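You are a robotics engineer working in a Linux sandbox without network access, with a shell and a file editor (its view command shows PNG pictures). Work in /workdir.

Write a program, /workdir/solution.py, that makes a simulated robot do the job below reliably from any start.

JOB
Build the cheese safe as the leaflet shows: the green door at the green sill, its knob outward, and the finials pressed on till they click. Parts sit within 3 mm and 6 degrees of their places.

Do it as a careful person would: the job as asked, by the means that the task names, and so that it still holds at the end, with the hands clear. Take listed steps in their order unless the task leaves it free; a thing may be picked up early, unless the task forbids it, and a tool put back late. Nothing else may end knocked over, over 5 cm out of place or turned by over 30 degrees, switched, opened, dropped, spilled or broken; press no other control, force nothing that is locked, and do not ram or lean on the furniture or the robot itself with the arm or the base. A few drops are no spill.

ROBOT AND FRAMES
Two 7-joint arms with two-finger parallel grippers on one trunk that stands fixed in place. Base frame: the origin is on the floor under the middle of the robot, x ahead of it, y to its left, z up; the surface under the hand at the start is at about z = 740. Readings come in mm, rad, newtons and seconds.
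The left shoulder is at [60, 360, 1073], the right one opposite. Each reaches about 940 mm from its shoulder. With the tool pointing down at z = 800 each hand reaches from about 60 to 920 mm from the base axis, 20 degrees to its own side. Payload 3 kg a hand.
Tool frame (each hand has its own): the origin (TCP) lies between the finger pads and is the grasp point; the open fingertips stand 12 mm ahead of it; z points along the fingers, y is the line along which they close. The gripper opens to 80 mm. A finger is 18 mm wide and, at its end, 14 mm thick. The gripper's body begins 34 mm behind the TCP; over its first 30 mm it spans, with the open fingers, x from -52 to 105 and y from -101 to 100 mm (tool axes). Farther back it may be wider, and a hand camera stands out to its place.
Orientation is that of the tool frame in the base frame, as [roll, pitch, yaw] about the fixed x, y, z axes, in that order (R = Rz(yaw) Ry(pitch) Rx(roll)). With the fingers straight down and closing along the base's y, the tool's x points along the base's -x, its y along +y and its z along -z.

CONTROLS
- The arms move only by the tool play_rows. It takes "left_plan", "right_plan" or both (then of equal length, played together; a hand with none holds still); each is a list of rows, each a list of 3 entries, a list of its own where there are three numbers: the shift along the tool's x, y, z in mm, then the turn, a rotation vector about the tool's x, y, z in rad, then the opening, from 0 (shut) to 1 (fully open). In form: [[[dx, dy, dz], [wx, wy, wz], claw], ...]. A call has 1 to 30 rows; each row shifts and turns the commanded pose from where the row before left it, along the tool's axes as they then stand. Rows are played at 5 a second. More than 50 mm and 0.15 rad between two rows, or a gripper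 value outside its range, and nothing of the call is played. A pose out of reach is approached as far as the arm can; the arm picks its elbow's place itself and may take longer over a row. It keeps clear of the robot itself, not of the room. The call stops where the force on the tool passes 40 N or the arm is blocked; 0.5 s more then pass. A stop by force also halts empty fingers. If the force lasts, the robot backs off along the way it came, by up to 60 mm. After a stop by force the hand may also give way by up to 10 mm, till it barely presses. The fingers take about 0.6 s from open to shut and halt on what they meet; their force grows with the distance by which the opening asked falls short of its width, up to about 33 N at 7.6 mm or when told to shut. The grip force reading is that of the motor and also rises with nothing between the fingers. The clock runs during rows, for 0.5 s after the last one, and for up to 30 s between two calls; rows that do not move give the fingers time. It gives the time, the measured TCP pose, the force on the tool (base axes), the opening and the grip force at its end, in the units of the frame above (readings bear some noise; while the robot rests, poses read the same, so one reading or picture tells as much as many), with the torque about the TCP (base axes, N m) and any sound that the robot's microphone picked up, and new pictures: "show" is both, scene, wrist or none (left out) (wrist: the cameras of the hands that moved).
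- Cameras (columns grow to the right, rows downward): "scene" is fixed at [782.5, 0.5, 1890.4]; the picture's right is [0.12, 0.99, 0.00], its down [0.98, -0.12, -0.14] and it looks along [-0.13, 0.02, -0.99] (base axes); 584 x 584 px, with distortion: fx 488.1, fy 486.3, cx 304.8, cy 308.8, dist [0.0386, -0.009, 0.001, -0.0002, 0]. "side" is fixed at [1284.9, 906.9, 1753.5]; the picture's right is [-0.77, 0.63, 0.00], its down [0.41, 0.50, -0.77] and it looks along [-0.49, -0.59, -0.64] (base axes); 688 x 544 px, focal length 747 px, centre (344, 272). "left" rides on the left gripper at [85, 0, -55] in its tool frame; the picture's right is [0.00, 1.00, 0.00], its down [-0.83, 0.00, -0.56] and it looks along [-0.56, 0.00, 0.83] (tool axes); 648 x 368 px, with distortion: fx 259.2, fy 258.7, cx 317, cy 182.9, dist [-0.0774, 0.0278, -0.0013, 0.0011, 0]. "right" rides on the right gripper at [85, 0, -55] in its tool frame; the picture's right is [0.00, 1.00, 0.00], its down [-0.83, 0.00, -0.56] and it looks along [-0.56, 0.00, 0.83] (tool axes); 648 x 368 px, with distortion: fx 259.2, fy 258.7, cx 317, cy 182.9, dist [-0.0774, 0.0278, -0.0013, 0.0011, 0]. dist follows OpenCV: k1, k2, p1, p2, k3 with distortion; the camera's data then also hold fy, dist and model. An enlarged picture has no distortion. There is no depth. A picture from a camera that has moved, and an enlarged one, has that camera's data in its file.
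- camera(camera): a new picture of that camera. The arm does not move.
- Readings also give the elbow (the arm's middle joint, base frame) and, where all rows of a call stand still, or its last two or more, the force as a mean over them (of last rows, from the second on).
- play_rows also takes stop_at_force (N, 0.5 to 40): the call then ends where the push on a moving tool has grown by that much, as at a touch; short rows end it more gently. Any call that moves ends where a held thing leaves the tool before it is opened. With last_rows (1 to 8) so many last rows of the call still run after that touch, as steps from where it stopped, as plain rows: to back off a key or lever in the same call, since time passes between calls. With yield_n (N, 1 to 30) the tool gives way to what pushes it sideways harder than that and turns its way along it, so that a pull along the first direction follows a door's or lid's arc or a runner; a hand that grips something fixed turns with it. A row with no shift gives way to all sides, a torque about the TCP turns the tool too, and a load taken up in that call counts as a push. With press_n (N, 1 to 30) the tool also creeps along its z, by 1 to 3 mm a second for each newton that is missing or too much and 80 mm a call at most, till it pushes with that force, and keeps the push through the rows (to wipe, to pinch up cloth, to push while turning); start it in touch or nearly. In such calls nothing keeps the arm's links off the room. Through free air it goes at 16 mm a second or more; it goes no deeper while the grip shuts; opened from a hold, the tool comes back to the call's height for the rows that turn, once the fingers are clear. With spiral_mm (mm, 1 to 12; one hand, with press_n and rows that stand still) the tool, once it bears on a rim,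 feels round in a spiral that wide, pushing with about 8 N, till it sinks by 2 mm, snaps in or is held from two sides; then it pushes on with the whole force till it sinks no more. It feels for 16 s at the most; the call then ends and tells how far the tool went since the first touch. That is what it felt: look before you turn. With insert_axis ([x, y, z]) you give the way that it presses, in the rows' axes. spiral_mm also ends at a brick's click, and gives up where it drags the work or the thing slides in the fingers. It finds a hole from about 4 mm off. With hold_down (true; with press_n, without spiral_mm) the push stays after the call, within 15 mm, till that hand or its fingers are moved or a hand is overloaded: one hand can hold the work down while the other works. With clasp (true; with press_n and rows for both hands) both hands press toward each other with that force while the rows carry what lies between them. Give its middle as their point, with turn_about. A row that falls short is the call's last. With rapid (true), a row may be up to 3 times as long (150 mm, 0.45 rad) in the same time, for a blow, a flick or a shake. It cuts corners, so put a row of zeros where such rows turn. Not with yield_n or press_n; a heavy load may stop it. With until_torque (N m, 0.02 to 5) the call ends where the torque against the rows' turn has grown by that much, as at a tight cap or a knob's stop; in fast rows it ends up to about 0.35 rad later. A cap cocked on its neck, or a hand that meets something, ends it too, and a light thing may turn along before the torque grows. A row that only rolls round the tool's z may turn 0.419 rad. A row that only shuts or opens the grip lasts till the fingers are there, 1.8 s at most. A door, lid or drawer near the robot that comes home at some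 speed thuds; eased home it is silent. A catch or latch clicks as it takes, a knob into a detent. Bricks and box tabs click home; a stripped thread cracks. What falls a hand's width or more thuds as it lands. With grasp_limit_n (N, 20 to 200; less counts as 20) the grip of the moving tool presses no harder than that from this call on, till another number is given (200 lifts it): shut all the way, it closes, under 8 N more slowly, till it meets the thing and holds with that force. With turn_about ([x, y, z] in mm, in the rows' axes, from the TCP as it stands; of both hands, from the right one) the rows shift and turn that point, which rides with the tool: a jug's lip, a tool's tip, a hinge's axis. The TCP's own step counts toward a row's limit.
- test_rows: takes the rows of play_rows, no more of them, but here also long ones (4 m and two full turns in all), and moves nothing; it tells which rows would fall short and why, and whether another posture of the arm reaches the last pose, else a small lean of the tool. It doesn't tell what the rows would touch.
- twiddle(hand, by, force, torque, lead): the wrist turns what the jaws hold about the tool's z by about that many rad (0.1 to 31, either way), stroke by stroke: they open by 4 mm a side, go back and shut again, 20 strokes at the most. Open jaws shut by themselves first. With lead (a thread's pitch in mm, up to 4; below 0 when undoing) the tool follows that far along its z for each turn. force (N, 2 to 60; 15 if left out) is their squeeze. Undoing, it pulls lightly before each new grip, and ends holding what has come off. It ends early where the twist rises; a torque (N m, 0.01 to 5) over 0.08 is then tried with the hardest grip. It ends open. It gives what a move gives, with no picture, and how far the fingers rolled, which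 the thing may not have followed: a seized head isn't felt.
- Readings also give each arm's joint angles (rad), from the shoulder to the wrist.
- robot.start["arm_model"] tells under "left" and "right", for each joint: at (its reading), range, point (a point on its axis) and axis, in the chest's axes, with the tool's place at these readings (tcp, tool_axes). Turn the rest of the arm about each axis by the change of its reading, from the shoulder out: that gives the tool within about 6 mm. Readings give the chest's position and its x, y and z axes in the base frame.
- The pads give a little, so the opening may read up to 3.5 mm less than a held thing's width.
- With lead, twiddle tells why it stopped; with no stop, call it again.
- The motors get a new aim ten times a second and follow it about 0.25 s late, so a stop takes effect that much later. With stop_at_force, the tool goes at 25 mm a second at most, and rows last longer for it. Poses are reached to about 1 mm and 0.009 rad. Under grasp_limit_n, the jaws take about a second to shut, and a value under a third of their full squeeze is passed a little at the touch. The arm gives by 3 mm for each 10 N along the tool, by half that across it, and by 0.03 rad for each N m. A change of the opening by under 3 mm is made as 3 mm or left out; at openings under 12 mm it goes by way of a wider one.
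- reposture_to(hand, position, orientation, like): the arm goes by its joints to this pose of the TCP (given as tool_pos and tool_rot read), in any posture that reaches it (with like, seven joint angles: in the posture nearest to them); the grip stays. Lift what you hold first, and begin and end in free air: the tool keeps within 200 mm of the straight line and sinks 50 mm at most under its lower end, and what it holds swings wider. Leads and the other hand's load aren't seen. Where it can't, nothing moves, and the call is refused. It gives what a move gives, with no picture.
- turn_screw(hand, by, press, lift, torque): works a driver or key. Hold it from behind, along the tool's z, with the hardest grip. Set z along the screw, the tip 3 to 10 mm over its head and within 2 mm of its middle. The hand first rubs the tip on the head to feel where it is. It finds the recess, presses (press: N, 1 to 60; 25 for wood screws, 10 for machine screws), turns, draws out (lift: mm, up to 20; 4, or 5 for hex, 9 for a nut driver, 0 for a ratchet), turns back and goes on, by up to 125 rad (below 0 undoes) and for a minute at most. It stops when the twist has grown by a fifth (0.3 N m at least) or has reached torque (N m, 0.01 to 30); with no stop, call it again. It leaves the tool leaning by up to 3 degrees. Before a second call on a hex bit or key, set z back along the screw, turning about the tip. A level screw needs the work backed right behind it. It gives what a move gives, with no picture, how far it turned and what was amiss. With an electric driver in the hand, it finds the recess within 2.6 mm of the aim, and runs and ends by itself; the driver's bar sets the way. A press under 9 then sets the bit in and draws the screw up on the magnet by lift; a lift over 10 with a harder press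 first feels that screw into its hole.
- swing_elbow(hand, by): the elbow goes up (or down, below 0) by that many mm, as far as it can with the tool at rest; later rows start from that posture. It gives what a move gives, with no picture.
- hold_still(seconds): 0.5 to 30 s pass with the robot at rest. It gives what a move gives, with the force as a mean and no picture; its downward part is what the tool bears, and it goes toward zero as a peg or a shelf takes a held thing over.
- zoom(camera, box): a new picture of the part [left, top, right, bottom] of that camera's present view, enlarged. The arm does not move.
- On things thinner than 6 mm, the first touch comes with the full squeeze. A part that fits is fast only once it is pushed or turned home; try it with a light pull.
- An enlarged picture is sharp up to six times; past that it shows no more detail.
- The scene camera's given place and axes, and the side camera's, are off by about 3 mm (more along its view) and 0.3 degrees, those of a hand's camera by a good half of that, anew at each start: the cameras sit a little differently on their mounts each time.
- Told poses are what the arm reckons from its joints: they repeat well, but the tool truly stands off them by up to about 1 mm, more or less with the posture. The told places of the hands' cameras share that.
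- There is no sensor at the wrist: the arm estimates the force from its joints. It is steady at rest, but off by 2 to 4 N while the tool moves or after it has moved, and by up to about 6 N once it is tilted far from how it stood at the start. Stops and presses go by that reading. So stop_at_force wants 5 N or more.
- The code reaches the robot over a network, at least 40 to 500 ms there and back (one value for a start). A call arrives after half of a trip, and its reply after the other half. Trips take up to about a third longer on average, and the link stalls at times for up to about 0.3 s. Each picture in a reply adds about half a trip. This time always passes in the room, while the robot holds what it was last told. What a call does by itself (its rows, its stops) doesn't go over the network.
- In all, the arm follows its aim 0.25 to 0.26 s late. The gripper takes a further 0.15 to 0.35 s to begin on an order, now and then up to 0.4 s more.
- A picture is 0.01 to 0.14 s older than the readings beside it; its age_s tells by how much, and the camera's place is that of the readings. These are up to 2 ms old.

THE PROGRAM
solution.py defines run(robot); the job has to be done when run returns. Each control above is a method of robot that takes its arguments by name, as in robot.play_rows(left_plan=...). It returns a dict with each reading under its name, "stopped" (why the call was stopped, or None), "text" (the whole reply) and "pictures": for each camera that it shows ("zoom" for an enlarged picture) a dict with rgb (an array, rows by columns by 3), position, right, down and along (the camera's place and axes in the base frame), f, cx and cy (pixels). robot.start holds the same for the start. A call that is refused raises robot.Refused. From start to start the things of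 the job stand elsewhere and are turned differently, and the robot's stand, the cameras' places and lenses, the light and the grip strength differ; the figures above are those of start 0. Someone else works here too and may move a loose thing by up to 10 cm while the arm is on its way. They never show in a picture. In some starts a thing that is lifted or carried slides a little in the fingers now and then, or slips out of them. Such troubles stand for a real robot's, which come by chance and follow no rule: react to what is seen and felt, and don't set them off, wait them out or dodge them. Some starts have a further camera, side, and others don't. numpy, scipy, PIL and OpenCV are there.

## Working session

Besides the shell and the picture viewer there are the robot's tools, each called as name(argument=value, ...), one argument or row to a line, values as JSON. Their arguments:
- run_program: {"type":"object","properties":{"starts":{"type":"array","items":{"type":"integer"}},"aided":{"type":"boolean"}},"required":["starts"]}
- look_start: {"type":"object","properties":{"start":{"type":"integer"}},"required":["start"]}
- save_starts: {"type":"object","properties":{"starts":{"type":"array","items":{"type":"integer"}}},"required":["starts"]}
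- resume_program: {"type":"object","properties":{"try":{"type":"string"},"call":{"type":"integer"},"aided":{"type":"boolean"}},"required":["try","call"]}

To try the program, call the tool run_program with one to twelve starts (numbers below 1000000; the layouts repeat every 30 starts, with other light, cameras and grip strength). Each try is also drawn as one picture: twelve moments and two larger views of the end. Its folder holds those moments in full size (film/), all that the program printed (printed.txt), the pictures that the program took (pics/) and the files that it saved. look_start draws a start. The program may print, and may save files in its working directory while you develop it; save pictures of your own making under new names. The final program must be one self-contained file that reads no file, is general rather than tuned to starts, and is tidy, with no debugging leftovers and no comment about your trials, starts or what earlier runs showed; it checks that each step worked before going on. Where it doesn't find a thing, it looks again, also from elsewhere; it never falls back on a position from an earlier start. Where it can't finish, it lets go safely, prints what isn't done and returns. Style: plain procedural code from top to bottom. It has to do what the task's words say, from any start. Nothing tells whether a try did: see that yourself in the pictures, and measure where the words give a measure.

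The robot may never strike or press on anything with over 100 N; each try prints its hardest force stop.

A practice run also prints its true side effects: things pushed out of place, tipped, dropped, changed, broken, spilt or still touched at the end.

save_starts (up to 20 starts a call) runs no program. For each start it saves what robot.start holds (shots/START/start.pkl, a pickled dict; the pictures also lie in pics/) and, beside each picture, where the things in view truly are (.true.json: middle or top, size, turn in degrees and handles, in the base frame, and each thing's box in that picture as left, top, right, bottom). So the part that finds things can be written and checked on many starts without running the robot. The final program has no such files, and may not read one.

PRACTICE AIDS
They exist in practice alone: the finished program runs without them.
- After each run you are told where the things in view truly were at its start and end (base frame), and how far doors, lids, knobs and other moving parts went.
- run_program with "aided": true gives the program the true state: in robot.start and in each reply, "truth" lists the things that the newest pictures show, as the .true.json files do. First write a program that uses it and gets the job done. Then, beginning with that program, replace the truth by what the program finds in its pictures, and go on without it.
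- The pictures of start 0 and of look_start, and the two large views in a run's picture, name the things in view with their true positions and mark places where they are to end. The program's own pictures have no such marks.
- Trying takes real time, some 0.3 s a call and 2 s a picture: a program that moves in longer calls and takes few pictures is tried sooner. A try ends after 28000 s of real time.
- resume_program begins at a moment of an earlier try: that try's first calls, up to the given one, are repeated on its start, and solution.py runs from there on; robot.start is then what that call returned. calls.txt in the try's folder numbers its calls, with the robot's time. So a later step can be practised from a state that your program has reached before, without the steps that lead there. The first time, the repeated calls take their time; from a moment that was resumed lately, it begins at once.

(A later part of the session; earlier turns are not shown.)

run_program(
  starts=[3,6,18,5],
  aided=true,
)

```text
start 3: the program crashed; ended at 41 s after 17 calls; force stops 0; side effects: none; picture: runs/015_start3/film.png
truly, at the start (base frame, mm): cheese safe floor middle [709.0, 44.0, 752.0], turned -174.0 degrees; grooved post middle [775.0, -145.0, 844.0], turned 90.0 degrees; grooved post middle [705.0, -145.0, 844.0], turned 180.0 degrees; grooved post middle [635.0, -145.0, 844.0], turned 90.0 degrees; grooved post middle [565.0, -145.0, 844.0], turned 0.0 degrees; gauze door middle [781.0, -285.0, 821.0], turned 90.0 degrees; gauze panel middle [705.0, -285.0, 821.0], turned 90.0 degrees; gauze panel middle [635.0, -285.0, 821.0], turned 90.0 degrees; gauze panel middle [565.0, -285.0, 821.0], turned 90.0 degrees; cheese safe roof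 middle [640.0, 305.0, 789.0], turned 90.0 degrees; wooden finial middle [779.0, 223.0, 764.0], turned -50.0 degrees; wooden finial middle [788.0, 275.0, 768.0], turned 90.0 degrees; wooden finial middle [788.0, 335.0, 768.0], turned 90.0 degrees; wooden finial middle [784.0, 377.0, 764.0], turned -160.0 degrees; leaflet middle [406.0, 346.0, 873.0], turned 90.0 degrees; roof board middle [670.0, 305.0, 751.0], turned 90.0 degrees
truly, at the end (base frame, mm): cheese safe floor middle [709.0, 44.0, 752.0], turned -174.0 degrees; grooved post middle [775.0, -145.0, 844.0], turned 90.0 degrees; grooved post middle [705.0, -145.0, 844.0], turned 180.0 degrees; grooved post middle [635.0, -145.0, 844.0], turned 90.0 degrees; grooved post middle [565.0, -145.0, 844.0], turned 0.0 degrees; gauze door middle [781.0, -285.0, 821.0], turned 90.0 degrees; gauze panel middle [705.0, -285.0, 821.0], turned 90.0 degrees; gauze panel middle [635.0, -285.0, 821.0], turned 90.0 degrees; gauze panel middle [565.0, -285.0, 821.0], turned 90.0 degrees; cheese safe roof middle [640.0, 305.0, 789.0], turned 90.0 degrees; wooden finial middle [779.0, 223.0, 764.0], turned -50.0 degrees; wooden finial middle [788.0, 275.0, 768.0], turned 90.0 degrees; wooden finial middle [788.0, 335.0, 768.0], turned 90.0 degrees; wooden finial middle [784.0, 377.0, 764.0], turned -160.0 degrees; blue t-shirt middle [398.0, 4.0, 772.0], its own corners (two of the hem, then the upper outer ends) [[319.0, 0.0, 741.0], [391.0, 8.0, 741.0], [447.0, -94.0, 741.0], [343.0, 81.0, 741.0]], the middle of its top edge [482.0, -18.0, 745.0], 20% lying open; roof board middle [670.0, 305.0, 751.0], turned 90.0 degrees
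calls 17 sim 27.2 real 50 corr {'left': [-0.2, 1.2, -0.3], 'right': [0.2, -0.0, -0.9]}
Traceback (most recent call last):
  File "solution.py", line 1505, in run
    try: _run(_Robot(robot))
         ~~~~^^^^^^^^^^^^^^^
  File "solution.py", line 1535, in _run
    try: _run2(robot)
         ~~~~~^^^^^^^
  File "solution.py", line 1435, in run
    draw_floor_near()
    ~~~~~~~~~~~~~~~^^
  File "solution.py", line 1412, in draw_floor_near
    travel(hand, at_height(home @ grip, HIGH))
    ~~~~~~^^^^^^^^^^^^^^^^^^^^^^^^^^^^^^^^^^^^
  File "solution.py", line 892, in travel
    note(hand, STATE["robot"].reposture_to(
               ~~~~~~~~~~~~~~~~~~~~~~~~~~~^
  File "solution.py", line 1476, in g
    if new: print(f"      true#{DEV['n']}",'; '.join(f"{x['name'].split()[-1]} {[int(v) for v in x['centre']]} {x.get('yaw'):.0f}"+(f" t{x['tilt']:.0f}" if x.get('tilt') else '') for x in new))
                                           ~~~~~~~~~^^^^^^^^^^^^^^^^^^^^^^^^^^^^^^^^^^^^^^^^^^^^^^^^^^^^^^^^^^^^^^^^^^^^^^^^^^^^^^^^^^^^^^^^^^^^^^^^^^^^^^^^^^^^^^^^^^^^^^^^^^^^^^^^^^^^^^^^^^^^
  File "solution.py", line 1476, in <genexpr>
    if new: print(f"      true#{DEV['n']}",'; '.join(f"{x['name'].split()[-1]} {[int(v) for v in x['centre']]} {x.get('yaw'):.0f}"+(f" t{x['tilt']:.0f}" if x.get('tilt') else '') for x in new))
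                                                                                                               ^^^^^^^^^^^^^^^^^^
TypeError: unsupported format string passed to NoneType.__format__

start 6: the program crashed; ended at 41 s after 17 calls; force stops 0; side effects: none; picture: runs/015_start6/film.png
truly, at the start (base frame, mm): cheese safe floor middle [698.0, 83.0, 752.0], turned -3.0 degrees; grooved post middle [725.0, -95.0, 844.0], turned 90.0 degrees; grooved post middle [655.0, -95.0, 844.0], turned 180.0 degrees; grooved post middle [585.0, -95.0, 844.0], turned 90.0 degrees; grooved post middle [515.0, -95.0, 844.0], turned 0.0 degrees; gauze door middle [731.0, -235.0, 821.0], turned 90.0 degrees; gauze panel middle [655.0, -235.0, 821.0], turned 90.0 degrees; gauze panel middle [585.0, -235.0, 821.0], turned 90.0 degrees; gauze panel middle [515.0, -235.0, 821.0], turned 90.0 degrees; cheese safe roof middle [589.0, 347.0, 789.0], turned 93.0 degrees; wooden finial middle [743.0, 219.0, 756.0], turned -84.0 degrees; wooden finial middle [752.0, 286.0, 764.0], turned -48.0 degrees; wooden finial middle [735.0, 386.0, 768.0], turned 93.0 degrees; wooden finial middle [731.0, 446.0, 768.0], turned 93.0 degrees; leaflet middle [343.0, 420.0, 873.0], turned 90.0 degrees; panel board middle [620.0, -195.0, 754.0], turned 90.0 degrees
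truly, at the end (base frame, mm): cheese safe floor middle [698.0, 83.0, 752.0], turned -3.0 degrees; grooved post middle [725.0, -95.0, 844.0], turned 90.0 degrees; grooved post middle [655.0, -95.0, 844.0], turned 180.0 degrees; grooved post middle [585.0, -95.0, 844.0], turned 90.0 degrees; grooved post middle [515.0, -95.0, 844.0], turned 0.0 degrees; gauze door middle [731.0, -235.0, 821.0], turned 90.0 degrees; gauze panel middle [655.0, -235.0, 821.0], turned 90.0 degrees; gauze panel middle [585.0, -235.0, 821.0], turned 90.0 degrees; gauze panel middle [515.0, -235.0, 821.0], turned 90.0 degrees; cheese safe roof middle [589.0, 347.0, 789.0], turned 93.0 degrees; wooden finial middle [743.0, 219.0, 756.0], turned -84.0 degrees; wooden finial middle [752.0, 286.0, 764.0], turned -48.0 degrees; wooden finial middle [735.0, 386.0, 768.0], turned 93.0 degrees; wooden finial middle [731.0, 446.0, 768.0], turned 93.0 degrees; copper jam pan middle [420.0, -810.0, 905.0], turned 90.0 degrees; blue t-shirt middle [348.0, 54.0, 772.0], its own corners (two of the hem, then the upper outer ends) [[269.0, 50.0, 741.0], [341.0, 58.0, 741.0], [397.0, -44.0, 741.0], [293.0, 131.0, 741.0]], the middle of its top edge [432.0, 32.0, 745.0], 20% lying open
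calls 17 sim 27.3 real 52 corr {'left': [-0.5, -0.3, 1.9], 'right': [-0.9, 0.3, -1.9]}
Traceback (most recent call last):
  File "solution.py", line 1505, in run
    try: _run(_Robot(robot))
         ~~~~^^^^^^^^^^^^^^^
  File "solution.py", line 1535, in _run
    try: _run2(robot)
         ~~~~~^^^^^^^
  File "solution.py", line 1435, in run
    draw_floor_near()
    ~~~~~~~~~~~~~~~^^
  File "solution.py", line 1412, in draw_floor_near
    travel(hand, at_height(home @ grip, HIGH))
    ~~~~~~^^^^^^^^^^^^^^^^^^^^^^^^^^^^^^^^^^^^
  File "solution.py", line 892, in travel
    note(hand, STATE["robot"].reposture_to(
               ~~~~~~~~~~~~~~~~~~~~~~~~~~~^
  File "solution.py", line 1476, in g
    if new: print(f"      true#{DEV['n']}",'; '.join(f"{x['name'].split()[-1]} {[int(v) for v in x['centre']]} {x.get('yaw'):.0f}"+(f" t{x['tilt']:.0f}" if x.get('tilt') else '') for x in new))
                                           ~~~~~~~~~^^^^^^^^^^^^^^^^^^^^^^^^^^^^^^^^^^^^^^^^^^^^^^^^^^^^^^^^^^^^^^^^^^^^^^^^^^^^^^^^^^^^^^^^^^^^^^^^^^^^^^^^^^^^^^^^^^^^^^^^^^^^^^^^^^^^^^^^^^^^
  File "solution.py", line 1476, in <genexpr>
    if new: print(f"      true#{DEV['n']}",'; '.join(f"{x['name'].split()[-1]} {[int(v) for v in x['centre']]} {x.get('yaw'):.0f}"+(f" t{x['tilt']:.0f}" if x.get('tilt') else '') for x in new))
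                                                                                                               ^^^^^^^^^^^^^^^^^^
TypeError: unsupported format string passed to NoneType.__format__

start 18: the program crashed; ended at 45 s after 18 calls; force stops 0; side effects: none; picture: runs/015_start18/film.png
truly, at the start (base frame, mm): cheese safe floor middle [702.0, 80.0, 752.0], turned -87.0 degrees; grooved post middle [725.0, -95.0, 844.0], turned 90.0 degrees; grooved post middle [655.0, -95.0, 844.0], turned 180.0 degrees; grooved post middle [585.0, -95.0, 844.0], turned 90.0 degrees; grooved post middle [515.0, -95.0, 844.0], turned 0.0 degrees; gauze door middle [731.0, -235.0, 821.0], turned 90.0 degrees; gauze panel middle [655.0, -235.0, 821.0], turned 90.0 degrees; gauze panel middle [585.0, -235.0, 821.0], turned 90.0 degrees; gauze panel middle [515.0, -235.0, 821.0], turned 90.0 degrees; cheese safe roof middle [588.0, 358.0, 789.0], turned 90.0 degrees; wooden finial middle [742.0, 205.0, 752.0], turned -97.0 degrees; wooden finial middle [729.0, 291.0, 764.0], turned 172.0 degrees; wooden finial middle [736.0, 388.0, 768.0], turned 90.0 degrees; wooden finial middle [736.0, 448.0, 768.0], turned 90.0 degrees; panel board middle [620.0, -195.0, 754.0], turned 90.0 degrees; roof board middle [618.0, 358.0, 751.0], turned 90.0 degrees
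truly, at the end (base frame, mm): cheese safe floor middle [702.0, 80.0, 752.0], turned -87.0 degrees; grooved post middle [725.0, -95.0, 844.0], turned 90.0 degrees; grooved post middle [655.0, -95.0, 844.0], turned 180.0 degrees; grooved post middle [585.0, -95.0, 844.0], turned 90.0 degrees; grooved post middle [515.0, -95.0, 844.0], turned 0.0 degrees; gauze door middle [731.0, -235.0, 821.0], turned 90.0 degrees; gauze panel middle [655.0, -235.0, 821.0], turned 90.0 degrees; gauze panel middle [585.0, -235.0, 821.0], turned 90.0 degrees; gauze panel middle [515.0, -235.0, 821.0], turned 90.0 degrees; cheese safe roof middle [588.0, 358.0, 789.0], turned 90.0 degrees; wooden finial middle [742.0, 205.0, 752.0], turned -97.0 degrees; wooden finial middle [729.0, 291.0, 764.0], turned 172.0 degrees; wooden finial middle [736.0, 388.0, 768.0], turned 90.0 degrees; wooden finial middle [736.0, 448.0, 768.0], turned 90.0 degrees; copper jam pan middle [420.0, -810.0, 905.0], turned 90.0 degrees; blue t-shirt middle [348.0, 54.0, 772.0], its own corners (two of the hem, then the upper outer ends) [[269.0, 50.0, 741.0], [341.0, 58.0, 741.0], [397.0, -44.0, 741.0], [293.0, 131.0, 741.0]], the middle of its top edge [432.0, 32.0, 745.0], 20% lying open
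calls 18 sim 30.7 real 52 corr {'left': [-1.6, -1.5, -0.3], 'right': [0.6, 0.5, -5.6]}
Traceback (most recent call last):
  File "solution.py", line 1505, in run
    try: _run(_Robot(robot))
         ~~~~^^^^^^^^^^^^^^^
  File "solution.py", line 1535, in _run
    try: _run2(robot)
         ~~~~~^^^^^^^
  File "solution.py", line 1435, in run
    draw_floor_near()
    ~~~~~~~~~~~~~~~^^
  File "solution.py", line 1412, in draw_floor_near
    travel(hand, at_height(home @ grip, HIGH))
    ~~~~~~^^^^^^^^^^^^^^^^^^^^^^^^^^^^^^^^^^^^
  File "solution.py", line 892, in travel
    note(hand, STATE["robot"].reposture_to(
               ~~~~~~~~~~~~~~~~~~~~~~~~~~~^
  File "solution.py", line 1476, in g
    if new: print(f"      true#{DEV['n']}",'; '.join(f"{x['name'].split()[-1]} {[int(v) for v in x['centre']]} {x.get('yaw'):.0f}"+(f" t{x['tilt']:.0f}" if x.get('tilt') else '') for x in new))
                                           ~~~~~~~~~^^^^^^^^^^^^^^^^^^^^^^^^^^^^^^^^^^^^^^^^^^^^^^^^^^^^^^^^^^^^^^^^^^^^^^^^^^^^^^^^^^^^^^^^^^^^^^^^^^^^^^^^^^^^^^^^^^^^^^^^^^^^^^^^^^^^^^^^^^^^
  File "solution.py", line 1476, in <genexpr>
    if new: print(f"      true#{DEV['n']}",'; '.join(f"{x['name'].split()[-1]} {[int(v) for v in x['centre']]} {x.get('yaw'):.0f}"+(f" t{x['tilt']:.0f}" if x.get('tilt') else '') for x in new))
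                                                                                                               ^^^^^^^^^^^^^^^^^^
TypeError: unsupported format string passed to NoneType.__format__

start 5: the program ran to its end; ended at 42 s after 24 calls; force stops 0; side effects: none; picture: runs/015_start5/film.png
truly, at the start (base frame, mm): cheese safe floor middle [623.0, 27.0, 752.0], turned 88.0 degrees; grooved post middle [675.0, -145.0, 844.0], turned 90.0 degrees; grooved post middle [605.0, -145.0, 844.0], turned 180.0 degrees; grooved post middle [535.0, -145.0, 844.0], turned 90.0 degrees; grooved post middle [465.0, -145.0, 844.0], turned 0.0 degrees; gauze door middle [681.0, -285.0, 821.0], turned 90.0 degrees; gauze panel middle [605.0, -285.0, 821.0], turned 90.0 degrees; gauze panel middle [535.0, -285.0, 821.0], turned 90.0 degrees; gauze panel middle [465.0, -285.0, 821.0], turned 90.0 degrees; cheese safe roof middle [544.0, 289.0, 789.0], turned 91.0 degrees; wooden finial middle [694.0, 201.0, 768.0], turned 91.0 degrees; wooden finial middle [693.0, 261.0, 768.0], turned 91.0 degrees; wooden finial middle [692.0, 321.0, 768.0], turned 91.0 degrees; wooden finial middle [689.0, 366.0, 764.0], turned -81.0 degrees; leaflet middle [302.0, 367.0, 873.0], turned 92.0 degrees; roof board middle [574.0, 289.0, 751.0], turned 91.0 degrees
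truly, at the end (base frame, mm): cheese safe floor middle [623.0, 27.0, 752.0], turned 88.0 degrees; grooved post middle [675.0, -145.0, 844.0], turned 90.0 degrees; grooved post middle [605.0, -145.0, 844.0], turned 180.0 degrees; grooved post middle [535.0, -145.0, 844.0], turned 90.0 degrees; grooved post middle [465.0, -145.0, 844.0], turned 0.0 degrees; gauze door middle [681.0, -285.0, 821.0], turned 90.0 degrees; gauze panel middle [605.0, -285.0, 821.0], turned 90.0 degrees; gauze panel middle [535.0, -285.0, 821.0], turned 90.0 degrees; gauze panel middle [465.0, -285.0, 821.0], turned 90.0 degrees; cheese safe roof middle [544.0, 289.0, 789.0], turned 91.0 degrees; wooden finial middle [694.0, 201.0, 768.0], turned 91.0 degrees; wooden finial middle [693.0, 261.0, 768.0], turned 91.0 degrees; wooden finial middle [692.0, 321.0, 768.0], turned 91.0 degrees; wooden finial middle [689.0, 366.0, 764.0], turned -81.0 degrees; copper jam pan middle [370.0, -860.0, 905.0], turned 90.0 degrees; roof board middle [574.0, 289.0, 751.0], turned 91.0 degrees
TROUBLE the finial 2 is not where it was
calls 24 sim 41.0 real 56 corr {'left': [0.4, -1.6, -2.3], 'right': [0.3, 2.3, -1.4]}
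```

```bash
cd /workdir; wc -l src/* dev/*; cat build.sh; cat src/a_geometry.py src/b_vision.py
```

```text
  214 src/a_geometry.py
  209 src/b_vision.py
  144 src/c_search.py
  209 src/d_arm.py
  207 src/e_motion.py
  146 src/f_find.py
  316 src/g_job.py
   62 dev/a_log.py
   21 dev/b_truth.py
   25 dev/c_diag.py
    6 dev/d_stop.py
   12 dev/x_press.py
 1571 total
#!/bin/bash
# build.sh [dev files...]
cd /workdir; cat src/*.py > solution.py; for f in "$@"; do cat dev/$f*.py >> solution.py; done; python -m py_compile solution.py && wc -l solution.py
from itertools import chain, islice

import cv2
import numpy as np
from scipy.optimize import linear_sum_assignment
from scipy.spatial.transform import Rotation
from scipy.stats import qmc

# ---------------------------------------------------------------- poses (4 x 4, mm)

DEG = np.pi / 180
UP = np.array([0.0, 0.0, 1.0])


def frame(rotation=None, position=(0, 0, 0)):
    pose = np.eye(4)
    if rotation is not None:
        pose[:3, :3] = rotation
    pose[:3, 3] = position
    return pose


def shift(x, y, z):
    return frame(None, (x, y, z))


def turn(axis, degrees):
    return frame(Rotation.from_euler(axis, degrees, degrees=True).as_matrix())


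def raised(pose, height):
    return shift(0, 0, height) @ pose


def inverse(pose):
    return np.linalg.inv(pose)


def carry(pose, points):
    return np.asarray(points, float) @ pose[:3, :3].T + pose[:3, 3]


def carry_each(poses, point):
    return poses[:, :3, :3] @ point + poses[:, :3, 3]


def unit(vectors):
    vectors = np.asarray(vectors, float)
    return vectors / (np.linalg.norm(vectors, axis=-1, keepdims=True) + 1e-12)


def rotvec(rotation):
    return Rotation.from_matrix(rotation).as_rotvec()


def heading(pose):
    return np.arctan2(pose[1, 0], pose[0, 0]) / DEG


def lean(pose):
    return np.arccos(np.clip(pose[2, 2], -1, 1)) / DEG


def apart(a, b):
    """Distance (mm) and angle (degrees) between two poses."""
    return np.linalg.norm(a[:3, 3] - b[:3, 3]), np.linalg.norm(rotvec(a[:3, :3].T @ b[:3, :3])) / DEG


def along(axis, position, x_near=(1.0, 0.0, 0.0)):
    """The pose at position whose z is axis and whose x is nearest to x_near."""
    z = unit(axis)
    y = np.cross(z, x_near)
    y = unit(y if np.linalg.norm(y) > 1e-3 else np.cross(z, [0.3, 0.5, 0.8]))
    return frame(np.column_stack([np.cross(y, z), y, z]), position)


# ---------------------------------------------------------------- shapes
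# A shape has straight edges, turned solids (axis point and a profile of radius, height), and
# boxes (pose, half sizes) that stand for it where it hides things or is in the way.

def box(xs, ys, zs):
    spans = np.array([xs, ys, zs], float)
    return shift(*spans.mean(1)), np.abs(spans[:, 1] - spans[:, 0]) / 2


def placed(pose, boxes):
    return [(pose @ centre, half) for centre, half in boxes]


def outline(points):
    points = np.array(points, float)
    return list(np.stack([points, np.roll(points, -1, 0)], 1))


def rectangle(xs, ys):
    return [(xs[0], ys[0]), (xs[1], ys[0]), (xs[1], ys[1]), (xs[0], ys[1])]


def level(corners, z):
    return outline([(x, y, z) for x, y in corners])


def prism(corners, low, high):
    return level(corners, low) + level(corners, high) + [np.array([(x, y, low), (x, y, high)]) for x, y in corners]


def circle(x, y, z, radius):
    return level([(x + radius * np.cos(a), y + radius * np.sin(a)) for a in np.arange(20) * 18 * DEG], z)


def shape(edges=(), boxes=(), turned=(), bulk=()):
    """bulk: further boxes, around the turned solids, that are in the way but hide nothing."""
    return {"edges": np.array(edges, float).reshape(-1, 2, 3), "boxes": list(boxes),
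            "turned": [(np.array(at, float), np.array(profile, float)) for at, profile in turned],
            "bulk": list(boxes) + list(bulk)}


def combined(parts):
    """One shape made of several (shape, pose); turned solids must stand upright in it."""
    return {"edges": np.concatenate([carry(pose, model["edges"]) for model, pose in parts]),
            "boxes": [b for model, pose in parts for b in placed(pose, model["boxes"])],
            "turned": [(carry(pose, at), profile) for model, pose in parts for at, profile in model["turned"]],
            "bulk": [b for model, pose in parts for b in placed(pose, model["bulk"])]}


def corners_of(boxes):
    signs = np.array([(x, y, z) for x in (-1, 1) for y in (-1, 1) for z in (-1, 1)])
    return np.concatenate([carry(pose, signs * half) for pose, half in boxes])


TABLE = 740.0
PITCH = 80.0          # from the middle of the safe to a post, along each axis
FLOOR_THICK = 24.0
BOARD_THICK = 12.0
TENON = 12.0
POST_HIGH = 140.0     # from shoulder to shoulder
PIN_TOP = 168.0
PANEL_HIGH = 138.0
ROOF_THICK = 12.0
FINIAL_HIGH = 33.0
CORNERS = [(-PITCH, -PITCH), (PITCH, -PITCH), (PITCH, PITCH), (-PITCH, PITCH)]

# Floor: origin in the middle of its top, x toward the sill.
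FLOOR = shape(
    prism(rectangle((-105, 105), (-105, 105)), -FLOOR_THICK, 0) + level(rectangle((-58, 58), (-58, 58)), 0)
    + level(rectangle((89, 105), (-50, 50)), 0.2)
    + [e for x, y in CORNERS for e in level(rectangle((x - 7.25, x + 7.25), (y - 7.25, y + 7.25)), 0)],
    [box((-105, 105), (-105, 105), (-FLOOR_THICK, 0))])

# Post: origin in the middle of its lower shoulder, grooves toward +x and +y.
POST = shape(
    prism([(-12, -12), (12, -12), (12, -3.8), (6, -3.8), (6, 3.8), (12, 3.8), (12, 12), (3.8, 12), (3.8, 6),
           (-3.8, 6), (-3.8, 12), (-12, 12)], 0, POST_HIGH) + prism(rectangle((-7, 7), (-7, 7)), 1 - TENON, 0),
    [box((-12, 6), (-12, 6), (0, POST_HIGH)), box((-12, 12), (-12, -3.8), (0, POST_HIGH)),
     box((-12, -3.8), (-12, 12), (0, POST_HIGH)), box((3.8, 12), (3.8, 12), (0, POST_HIGH)),
     box((-7, 7), (-7, 7), (-TENON, 0))],
    [((0, 0, 0), [(5, POST_HIGH), (5, PIN_TOP - 3), (3, PIN_TOP)])],
    [box((-5, 5), (-5, 5), (POST_HIGH, PIN_TOP))])

# Panel and door: origin in the middle of the lower edge, x across it (toward the door's knob).
PANEL_EDGES = (prism(rectangle((-3, 3), (-73, 73)), 4, PANEL_HIGH - 4) + prism(rectangle((-3, 3), (-57, 57)), 16, 122)
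               + level(rectangle((-2, 2), (-71, 71)), 0) + level(rectangle((-2, 2), (-71, 71)), PANEL_HIGH))
PANEL_RAILS = [box((-3, 3), (-73, -57), (4, 134)), box((-3, 3), (57, 73), (4, 134)),
               box((-3, 3), (-73, 73), (4, 16)), box((-3, 3), (-73, 73), (122, 134)), box((-0.4, 0.4), (-60, 60), (14, 124))]
PANEL_SLAB = box((-3, 3), (-73, 73), (0, PANEL_HIGH))
PANEL = shape(PANEL_EDGES, PANEL_RAILS, (), [PANEL_SLAB])
DOOR_KNOB = np.array([11.0, 0.0, 129.0])
DOOR = shape(PANEL_EDGES, PANEL_RAILS + [box((3, 14), (-6, 6), (123, 135))], (), [PANEL_SLAB])

# Roof: origin in the middle of its underside.
ROOF = shape(
    prism(rectangle((-105, 105), (-105, 105)), 0, ROOF_THICK) + [e for x, y in CORNERS for e in circle(x, y, ROOF_THICK, 6)],
    [box((-105, 105), (-105, 105), (0, ROOF_THICK))],
    [((0, 0, 0), [(20, 12), (20, 15), (13, 15.5), (13, 44), (17, 47), (14.5, 54), (12, 55)])],
    [box((-17, 17), (-17, 17), (12, 55))])

# Finial: origin in the middle of its foot, z toward its head.
FINIAL_PROFILE = [(11, 0), (12, 1.5), (12, 18), (9.1, 21), (11, 26), (8.1, 31.2)]
FINIAL = shape(circle(0, 0, 0, 5.4), (), [((0, 0, 0), FINIAL_PROFILE)], [box((-11, 11), (-11, 11), (0, FINIAL_HIGH))])
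FINIAL_RIMS = np.array([circle(0, 0, z, radius) for radius, z in FINIAL_PROFILE])[:, :, 0]
FINIAL_MIDDLE = np.array([0.0, 0.0, 15.0])

# Rack: origin on the table under its middle, x along the rows of slots, y toward the posts' row.
RACK_SLOTS = (-105, -35, 35, 105)
RACK = shape(
    prism(rectangle((-140, 140), (-135, 135)), 0, BOARD_THICK) + prism(rectangle((-125, 125), (80, 120)), BOARD_THICK, 26)
    + prism(rectangle((-125, 125), (-125, 45)), BOARD_THICK, 28),
    [box((-140, 140), (-135, 135), (0, BOARD_THICK)), box((-125, 125), (80, 120), (0, 26)),
     box((-125, 125), (-125, 45), (0, 28))])

# Roof board: origin on the table under its middle, x toward the finials' end.
BOARD = shape(prism(rectangle((-150, 150), (-125, 125)), 0, BOARD_THICK), [box((-150, 150), (-125, 125), (0, BOARD_THICK))],
              (), [box((-120, 60), (-90, 90), (0, BOARD_THICK + 10))])

# Leaflet: origin on the table under its middle, x toward its printed side; it leans back.
LEAFLET = shape(outline([(96, -210, 1), (96, 210, 1), (-38, 210, 265), (-38, -210, 265)]), (), (),
                [box((-110, 110 - 40 * k), (-225, 225), (0, 70 * (k + 1))) for k in range(4)])

SHAPES = {"floor": FLOOR, "post": POST, "panel": PANEL, "door": DOOR, "roof": ROOF, "finial": FINIAL,
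          "rack": RACK, "board": BOARD, "leaflet": LEAFLET}

# The hand, in the tool's frame.
OPEN = 80.0
FINGER_EDGES = np.array([
    [(8.6, 9.35, 9.8), (8.6, 9.35, -4.6)], [(9.0, 14.2, 8.3), (8.8, 14.3, -4.6)], [(8.5, 9.0, 10.35), (8.5, 2.0, 10.35)],
    [(8.8, 14.3, -5.2), (8.8, 9.6, -5.2)], [(8.3, 8.0, -5.35), (-7.7, 8.0, -5.35)], [(-8.1, 7.6, -5.35), (-8.1, 1.0, -5.35)]])
PALM = [box((-20, 20), (-102, 102), (-60, -34)), box((-28, 28), (-104, 104), (-110, -60)),
        box((-53, -28), (-19, 19), (-84, -42)), (shift(93, 0, -64) @ turn("y", -34), np.array([14.0, 15.0, 16.0])),
        box((28, 90), (-15, 15), (-100, -66)), box((-70, 70), (-70, 70), (-160, -108))]


def finger_boxes(width):
    return [box((-x, x), side * (width / 2 + np.array(ys)), zs) for side in (-1, 1)
            for x, ys, zs in ((9, (0, 14), (-6, 12)), (11, (8, 27), (-34, -5)))]


# ---------------------------------------------------------------- pictures

def as_view(picture, correction=(0, 0, 0)):
    """A picture with its camera's pose; correction moves the camera along its own axes."""
    axes = np.column_stack([picture["right"], picture["down"], picture["along"]])
    rgb = np.asarray(picture["rgb"])
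    return {"pose": frame(Rotation.from_matrix(axes).as_matrix(), picture["position"]) @ shift(*correction),
            "f": np.array([picture["f"], picture.get("fy", picture["f"])]), "c": np.array([picture["cx"], picture["cy"]]),
            "dist": picture.get("dist"), "size": np.array(rgb.shape[1::-1]),
            "rgb": cv2.GaussianBlur(rgb.astype(np.float32), (0, 0), 0.6)}


def project(view, points):
    """Pixels of points in the base frame; those behind the camera land far outside."""
    local = (np.asarray(points, float) - view["pose"][:3, 3]) @ view["pose"][:3, :3]
    depth = np.maximum(local[..., 2], 1.0)
    x, y = local[..., 0] / depth, local[..., 1] / depth
    if view["dist"] is not None:
        k1, k2, p1, p2, k3 = view["dist"]
        r2 = np.minimum(x * x + y * y, 3.0)
        gain = 1 + r2 * (k1 + r2 * (k2 + r2 * k3))
        x, y = x * gain + 2 * p1 * x * y + p2 * (r2 + 2 * x * x), y * gain + p1 * (r2 + 2 * y * y) + 2 * p2 * x * y
    pixels = np.stack([x, y], -1) * view["f"] + view["c"]
    return np.where(local[..., 2:] > 1.0, np.clip(pixels, -1e4, 1e4), -1e4)


def sight_line(view, pixel):
    flat = (np.asarray(pixel, float) - view["c"]) / view["f"]
    if view["dist"] is not None:
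        flat = cv2.undistortPoints(flat.reshape(1, 1, 2), np.eye(3), np.array(view["dist"], float)).ravel()
    return unit(view["pose"][:3, :3] @ [flat[0], flat[1], 1.0])


def inside(view, pixels, border=2):
    return np.all((pixels > border) & (pixels < view["size"] - border), -1)


def sample(image, pixels):
    """Image values at an (n, m, 2) array of pixel places."""
    grid = (pixels - 0.5).astype(np.float32)
    return cv2.remap(image, grid[..., 0], grid[..., 1], cv2.INTER_LINEAR, borderMode=cv2.BORDER_REPLICATE)


def green(rgb):
    """How green each colour is, from 0 to 1."""
    return np.clip(10 * (rgb[..., 1] - np.maximum(rgb[..., 0], rgb[..., 2])) / (rgb[..., 1] + 12), 0, 1)


def cool(rgb):
    """How far each colour is from that of wood, from 0 to 1."""
    return np.clip(7 * ((rgb[..., 1] + 4) / (rgb[..., 0] + 6) - 0.76), 0, 1)


def white(rgb):
    return np.clip(5 * (rgb.min(-1) / (rgb.max(-1) + 20) - 0.5), 0, 1)


def hidden(eye, points, boxes):
    """Which points lie behind or inside one of the boxes, seen from eye."""
    if not len(boxes) or not len(points):
        return np.zeros(len(points), bool)
    poses, halves = np.array([b[0] for b in boxes]), np.array([b[1] for b in boxes]) - 0.15
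    start = np.einsum("bji,bj->bi", poses[:, :3, :3], eye - poses[:, :3, 3])[:, None]
    way = (points - eye) @ poses[:, :3, :3]
    way[np.abs(way) < 1e-9] = 1e-9
    a, b = (-halves[:, None] - start) / way, (halves[:, None] - start) / way
    enter, leave = np.minimum(a, b).max(-1), np.maximum(a, b).min(-1)
    return ((enter < leave) & (enter < 1) & (leave > 0)).any(0)


def behind_turned(eye, points, at, profile):
    """Which points are hidden by a turned solid; all in the solid's own frame."""
    steps = np.concatenate([np.arange(0.5, 6, 0.75), np.arange(6, 60, 2.0)])
    way = points[:, None] + unit(eye - points)[:, None] * steps[:, None] - at
    radius = np.interp(way[..., 2], profile[:, 1], profile[:, 0], left=0, right=0)
    return (np.hypot(way[..., 0], way[..., 1]) < radius - 0.12).any(1)


def turned_edges(eye, at, profile):
    """The rims of a turned solid and the lines where it turns away from the eye."""
    edges = [e for radius, z in profile for e in circle(at[0], at[1], at[2] + z, radius)]
    eye = eye - at
    for (r0, z0), (r1, z1) in zip(profile, profile[1:]):
        cosine = (r0 + (r1 - r0) * (eye[2] - z0) / (z1 - z0)) / max(np.hypot(eye[0], eye[1]), 1e-6)
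        if abs(cosine) < 1:
            for side in (-1, 1):
                a = np.arctan2(eye[1], eye[0]) + side * np.arccos(cosine)
                edges.append(at + np.array([[r * np.cos(a), r * np.sin(a), z] for r, z in ((r0, z0), (r1, z1))]))
    return edges


def edge_points(view, model, pose, others, most):
    """Points on the model's edges that this view can see, and the edges' directions there."""
    eye = view["pose"][:3, 3]
    own_eye = carry(inverse(pose), eye)
    edges = list(model["edges"]) + [e for at, profile in model["turned"] for e in turned_edges(own_eye, at, profile)]
    edges = np.array(edges)
    ends = carry(pose, edges)
    depth = np.maximum((ends - eye) @ view["pose"][:3, 2], 20.0)
    across = np.linalg.norm(np.cross(ends[:, 1] - ends[:, 0], unit(ends.mean(1) - eye)), axis=1)
    length = across * view["f"][0] / depth.mean(1)
    count = np.clip(np.ceil(length / 5), 1, 150).astype(int)
    which = np.repeat(np.arange(len(edges)), count)
    part = np.concatenate([(np.arange(n) + 0.5) / n for n in count])[:, None]
    own = edges[which, 0] * (1 - part) + edges[which, 1] * part
    points = carry(pose, own)
    keep = np.flatnonzero(inside(view, project(view, points), 4) & (length[which] > 0.8))
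    keep = keep[~hidden(eye, points[keep], placed(pose, model["boxes"]) + list(others) + view.get("hiders", []))]
    for at, profile in model["turned"]:
        keep = keep[~behind_turned(own_eye, own[keep], at, profile)]
    if len(keep) > most:
        keep = keep[np.linspace(0, len(keep) - 1, most).astype(int)]
    return points[keep], unit(ends[which[keep], 1] - ends[which[keep], 0])


def edges_near(view, pixels, normals, reach, most=8):
    """Across each point: how far off the strongest edges of the picture lie (px), and how marked they are (0 to 1)."""
    offsets = np.arange(-reach - 2, reach + 2.1, 0.5 if reach < 16 else 1.0)
    step = offsets[1] - offsets[0]
    line = pixels[:, None] + normals[:, None] * offsets[:, None]
    tangents = normals[:, None, ::-1] * [-1, 1]
    colours = np.mean([sample(view["rgb"], line + tangents * k) for k in (-3, -1.5, 0, 1.5, 3)], 0)
    span = int(round(1 / step))
    slope = np.zeros(colours.shape[:2])
    slope[:, span:-span] = (np.linalg.norm(colours[:, 2 * span:] - colours[:, :-2 * span], axis=-1)
                            / (np.linalg.norm(colours[:, span:-span], axis=-1) + 50))
    left, mid, right = slope[:, :-2], slope[:, 1:-1], slope[:, 2:]
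    peaks = np.where((mid > left) & (mid >= right) & (left > 0) & (right > 0) & inside(view, line[:, 1:-1], 1), mid, 0)
    best = np.argsort(-peaks, 1)[:, :most]
    left, mid, right, height = (np.take_along_axis(a, best, 1) for a in (left, mid, right, peaks))
    where = offsets[1:-1][best] + step * np.clip(0.5 * (left - right) / (left - 2 * mid + right - 1e-9), -0.5, 0.5)
    return where, height ** 2 / (height ** 2 + 0.04 ** 2)


def nudged(pose, axes, change):
    """The pose shifted by change[:3] and turned by change[3:] (rad), along and about the given axes."""
    return axes @ frame(Rotation.from_rotvec(change[3:]).as_matrix(), change[:3]) @ inverse(axes) @ pose


def edge_evidence(views, model, pose, axes, spread, others, most=450):
    """For each visible edge point: its motion across the edge per unit of spread, the picture's edges
    near it, and their strength. Distances count in units of what a good fit may miss by."""
    moves, found, strengths = [], [], []
    for view in views:
        points, ways = edge_points(view, model, pose, others, most)
        if not len(points):
            continue
        pixels = project(view, points)
        normals = unit(project(view, points + 0.1 * ways) - pixels)[:, ::-1] * [-1, 1]
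        motions = [np.tile(a, (len(points), 1)) for a in axes[:3, :3].T]
        motions += [np.cross(a, points - axes[:3, 3]) for a in axes[:3, :3].T]
        move = np.column_stack([((project(view, points + 1e-3 * m) - pixels) * normals).sum(1) * 1e3 for m in motions]) * spread
        depth = (points - view["pose"][:3, 3]) @ view["pose"][:3, 2]
        slack = np.hypot(0.45, 0.13 * view["f"][0] / depth)[:, None]
        reach = np.clip(np.percentile(np.linalg.norm(move, axis=1), 90) * 1.2 + 3 * slack.mean(), 3, 160)
        where, strength = edges_near(view, pixels, normals, int(reach))
        moves.append(move / slack)
        found.append(where / slack)
        strengths.append(strength)
    if not moves:
        return np.zeros((0, 6)), np.zeros((0, 8)), np.zeros((0, 8))
    return np.vstack(moves), np.vstack(found), np.vstack(strengths)


def settle(moves, found, strengths, guesses, widths, middle):
    """Lets each guess slide to the nearest agreement of model and picture; gives the guesses and their support."""
    weight = 40.0 / len(moves)
    for width in widths:
        miss = found[None] - (guesses @ moves.T)[..., None]
        pull = strengths * np.exp(-0.5 * (miss / width) ** 2)
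        nearest = pull.argmax(-1)[..., None]
        miss, pull = np.take_along_axis(miss, nearest, -1)[..., 0], np.take_along_axis(pull, nearest, -1)[..., 0]
        stiff = np.einsum("gn,ni,nj->gij", pull * weight / width ** 2, moves, moves) + 2 * np.eye(6)
        force = (pull * weight / width ** 2 * miss) @ moves + 2 * (middle - guesses)
        guesses = guesses + np.linalg.solve(stiff, force[..., None])[..., 0]
    return guesses, pull.mean(1)


def fit(views, model, pose, spread, axes=None, others=()):
    """The pose near the given one at which the model's edges lie on the pictures' edges, and the share that does.
    spread: how far it may be off along (mm) and about (degrees) the axes; others: boxes that may hide it."""
    axes = pose if axes is None else axes
    spread = np.array(spread, float) * [1, 1, 1, DEG, DEG, DEG] + 1e-6
    moves, found, strengths = edge_evidence(views, model, pose, axes, spread, others)
    if len(moves) < 12:
        return pose, 0.0
    trials = np.vstack([np.zeros(6), qmc.Sobol(6, seed=1).random_base2(12) * 2 - 1])
    sizes = np.sqrt((moves ** 2).mean(0))
    width = 1.5
    while np.prod(np.maximum(sizes / width, 1)) > len(trials) / 4:
        width *= 1.15
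    few = np.linspace(0, len(moves) - 1, min(len(moves), 250)).astype(int)
    grid = np.arange(-200, 201) * width / 4
    table = (strengths[few, :, None] * np.exp(-0.5 * ((found[few, :, None] - grid) / width) ** 2)).max(1)
    cells = np.clip(np.rint(trials @ moves[few].T * 4 / width).astype(int) + 200, 0, 400)
    best = np.argsort(-table[np.arange(len(few)), cells].mean(1))[:40]
    widths = np.concatenate([np.geomspace(width, 1.2, 8), [1.2, 1.2]])
    guesses, support = settle(moves[few], found[few], strengths[few], np.vstack([trials[best], trials[:1]]), widths, 0)
    change = guesses[np.argmax(support - 0.01 * (guesses ** 2).sum(1))]
    for widths in ((2.5, 2, 1.5, 1.2), (1.5, 1.2, 1.2)):
        now = nudged(pose, axes, change * spread)
        moves, found, strengths = edge_evidence(views, model, now, nudged(axes, axes, change * spread), spread * 0.1, others)
        if len(moves) < 12:
            return now, 0.0
        step, support = settle(moves * 10, found, strengths, np.zeros((1, 6)), widths, -change)
        change = change + step[0]
    return nudged(pose, axes, change * spread), float(support[0])
```

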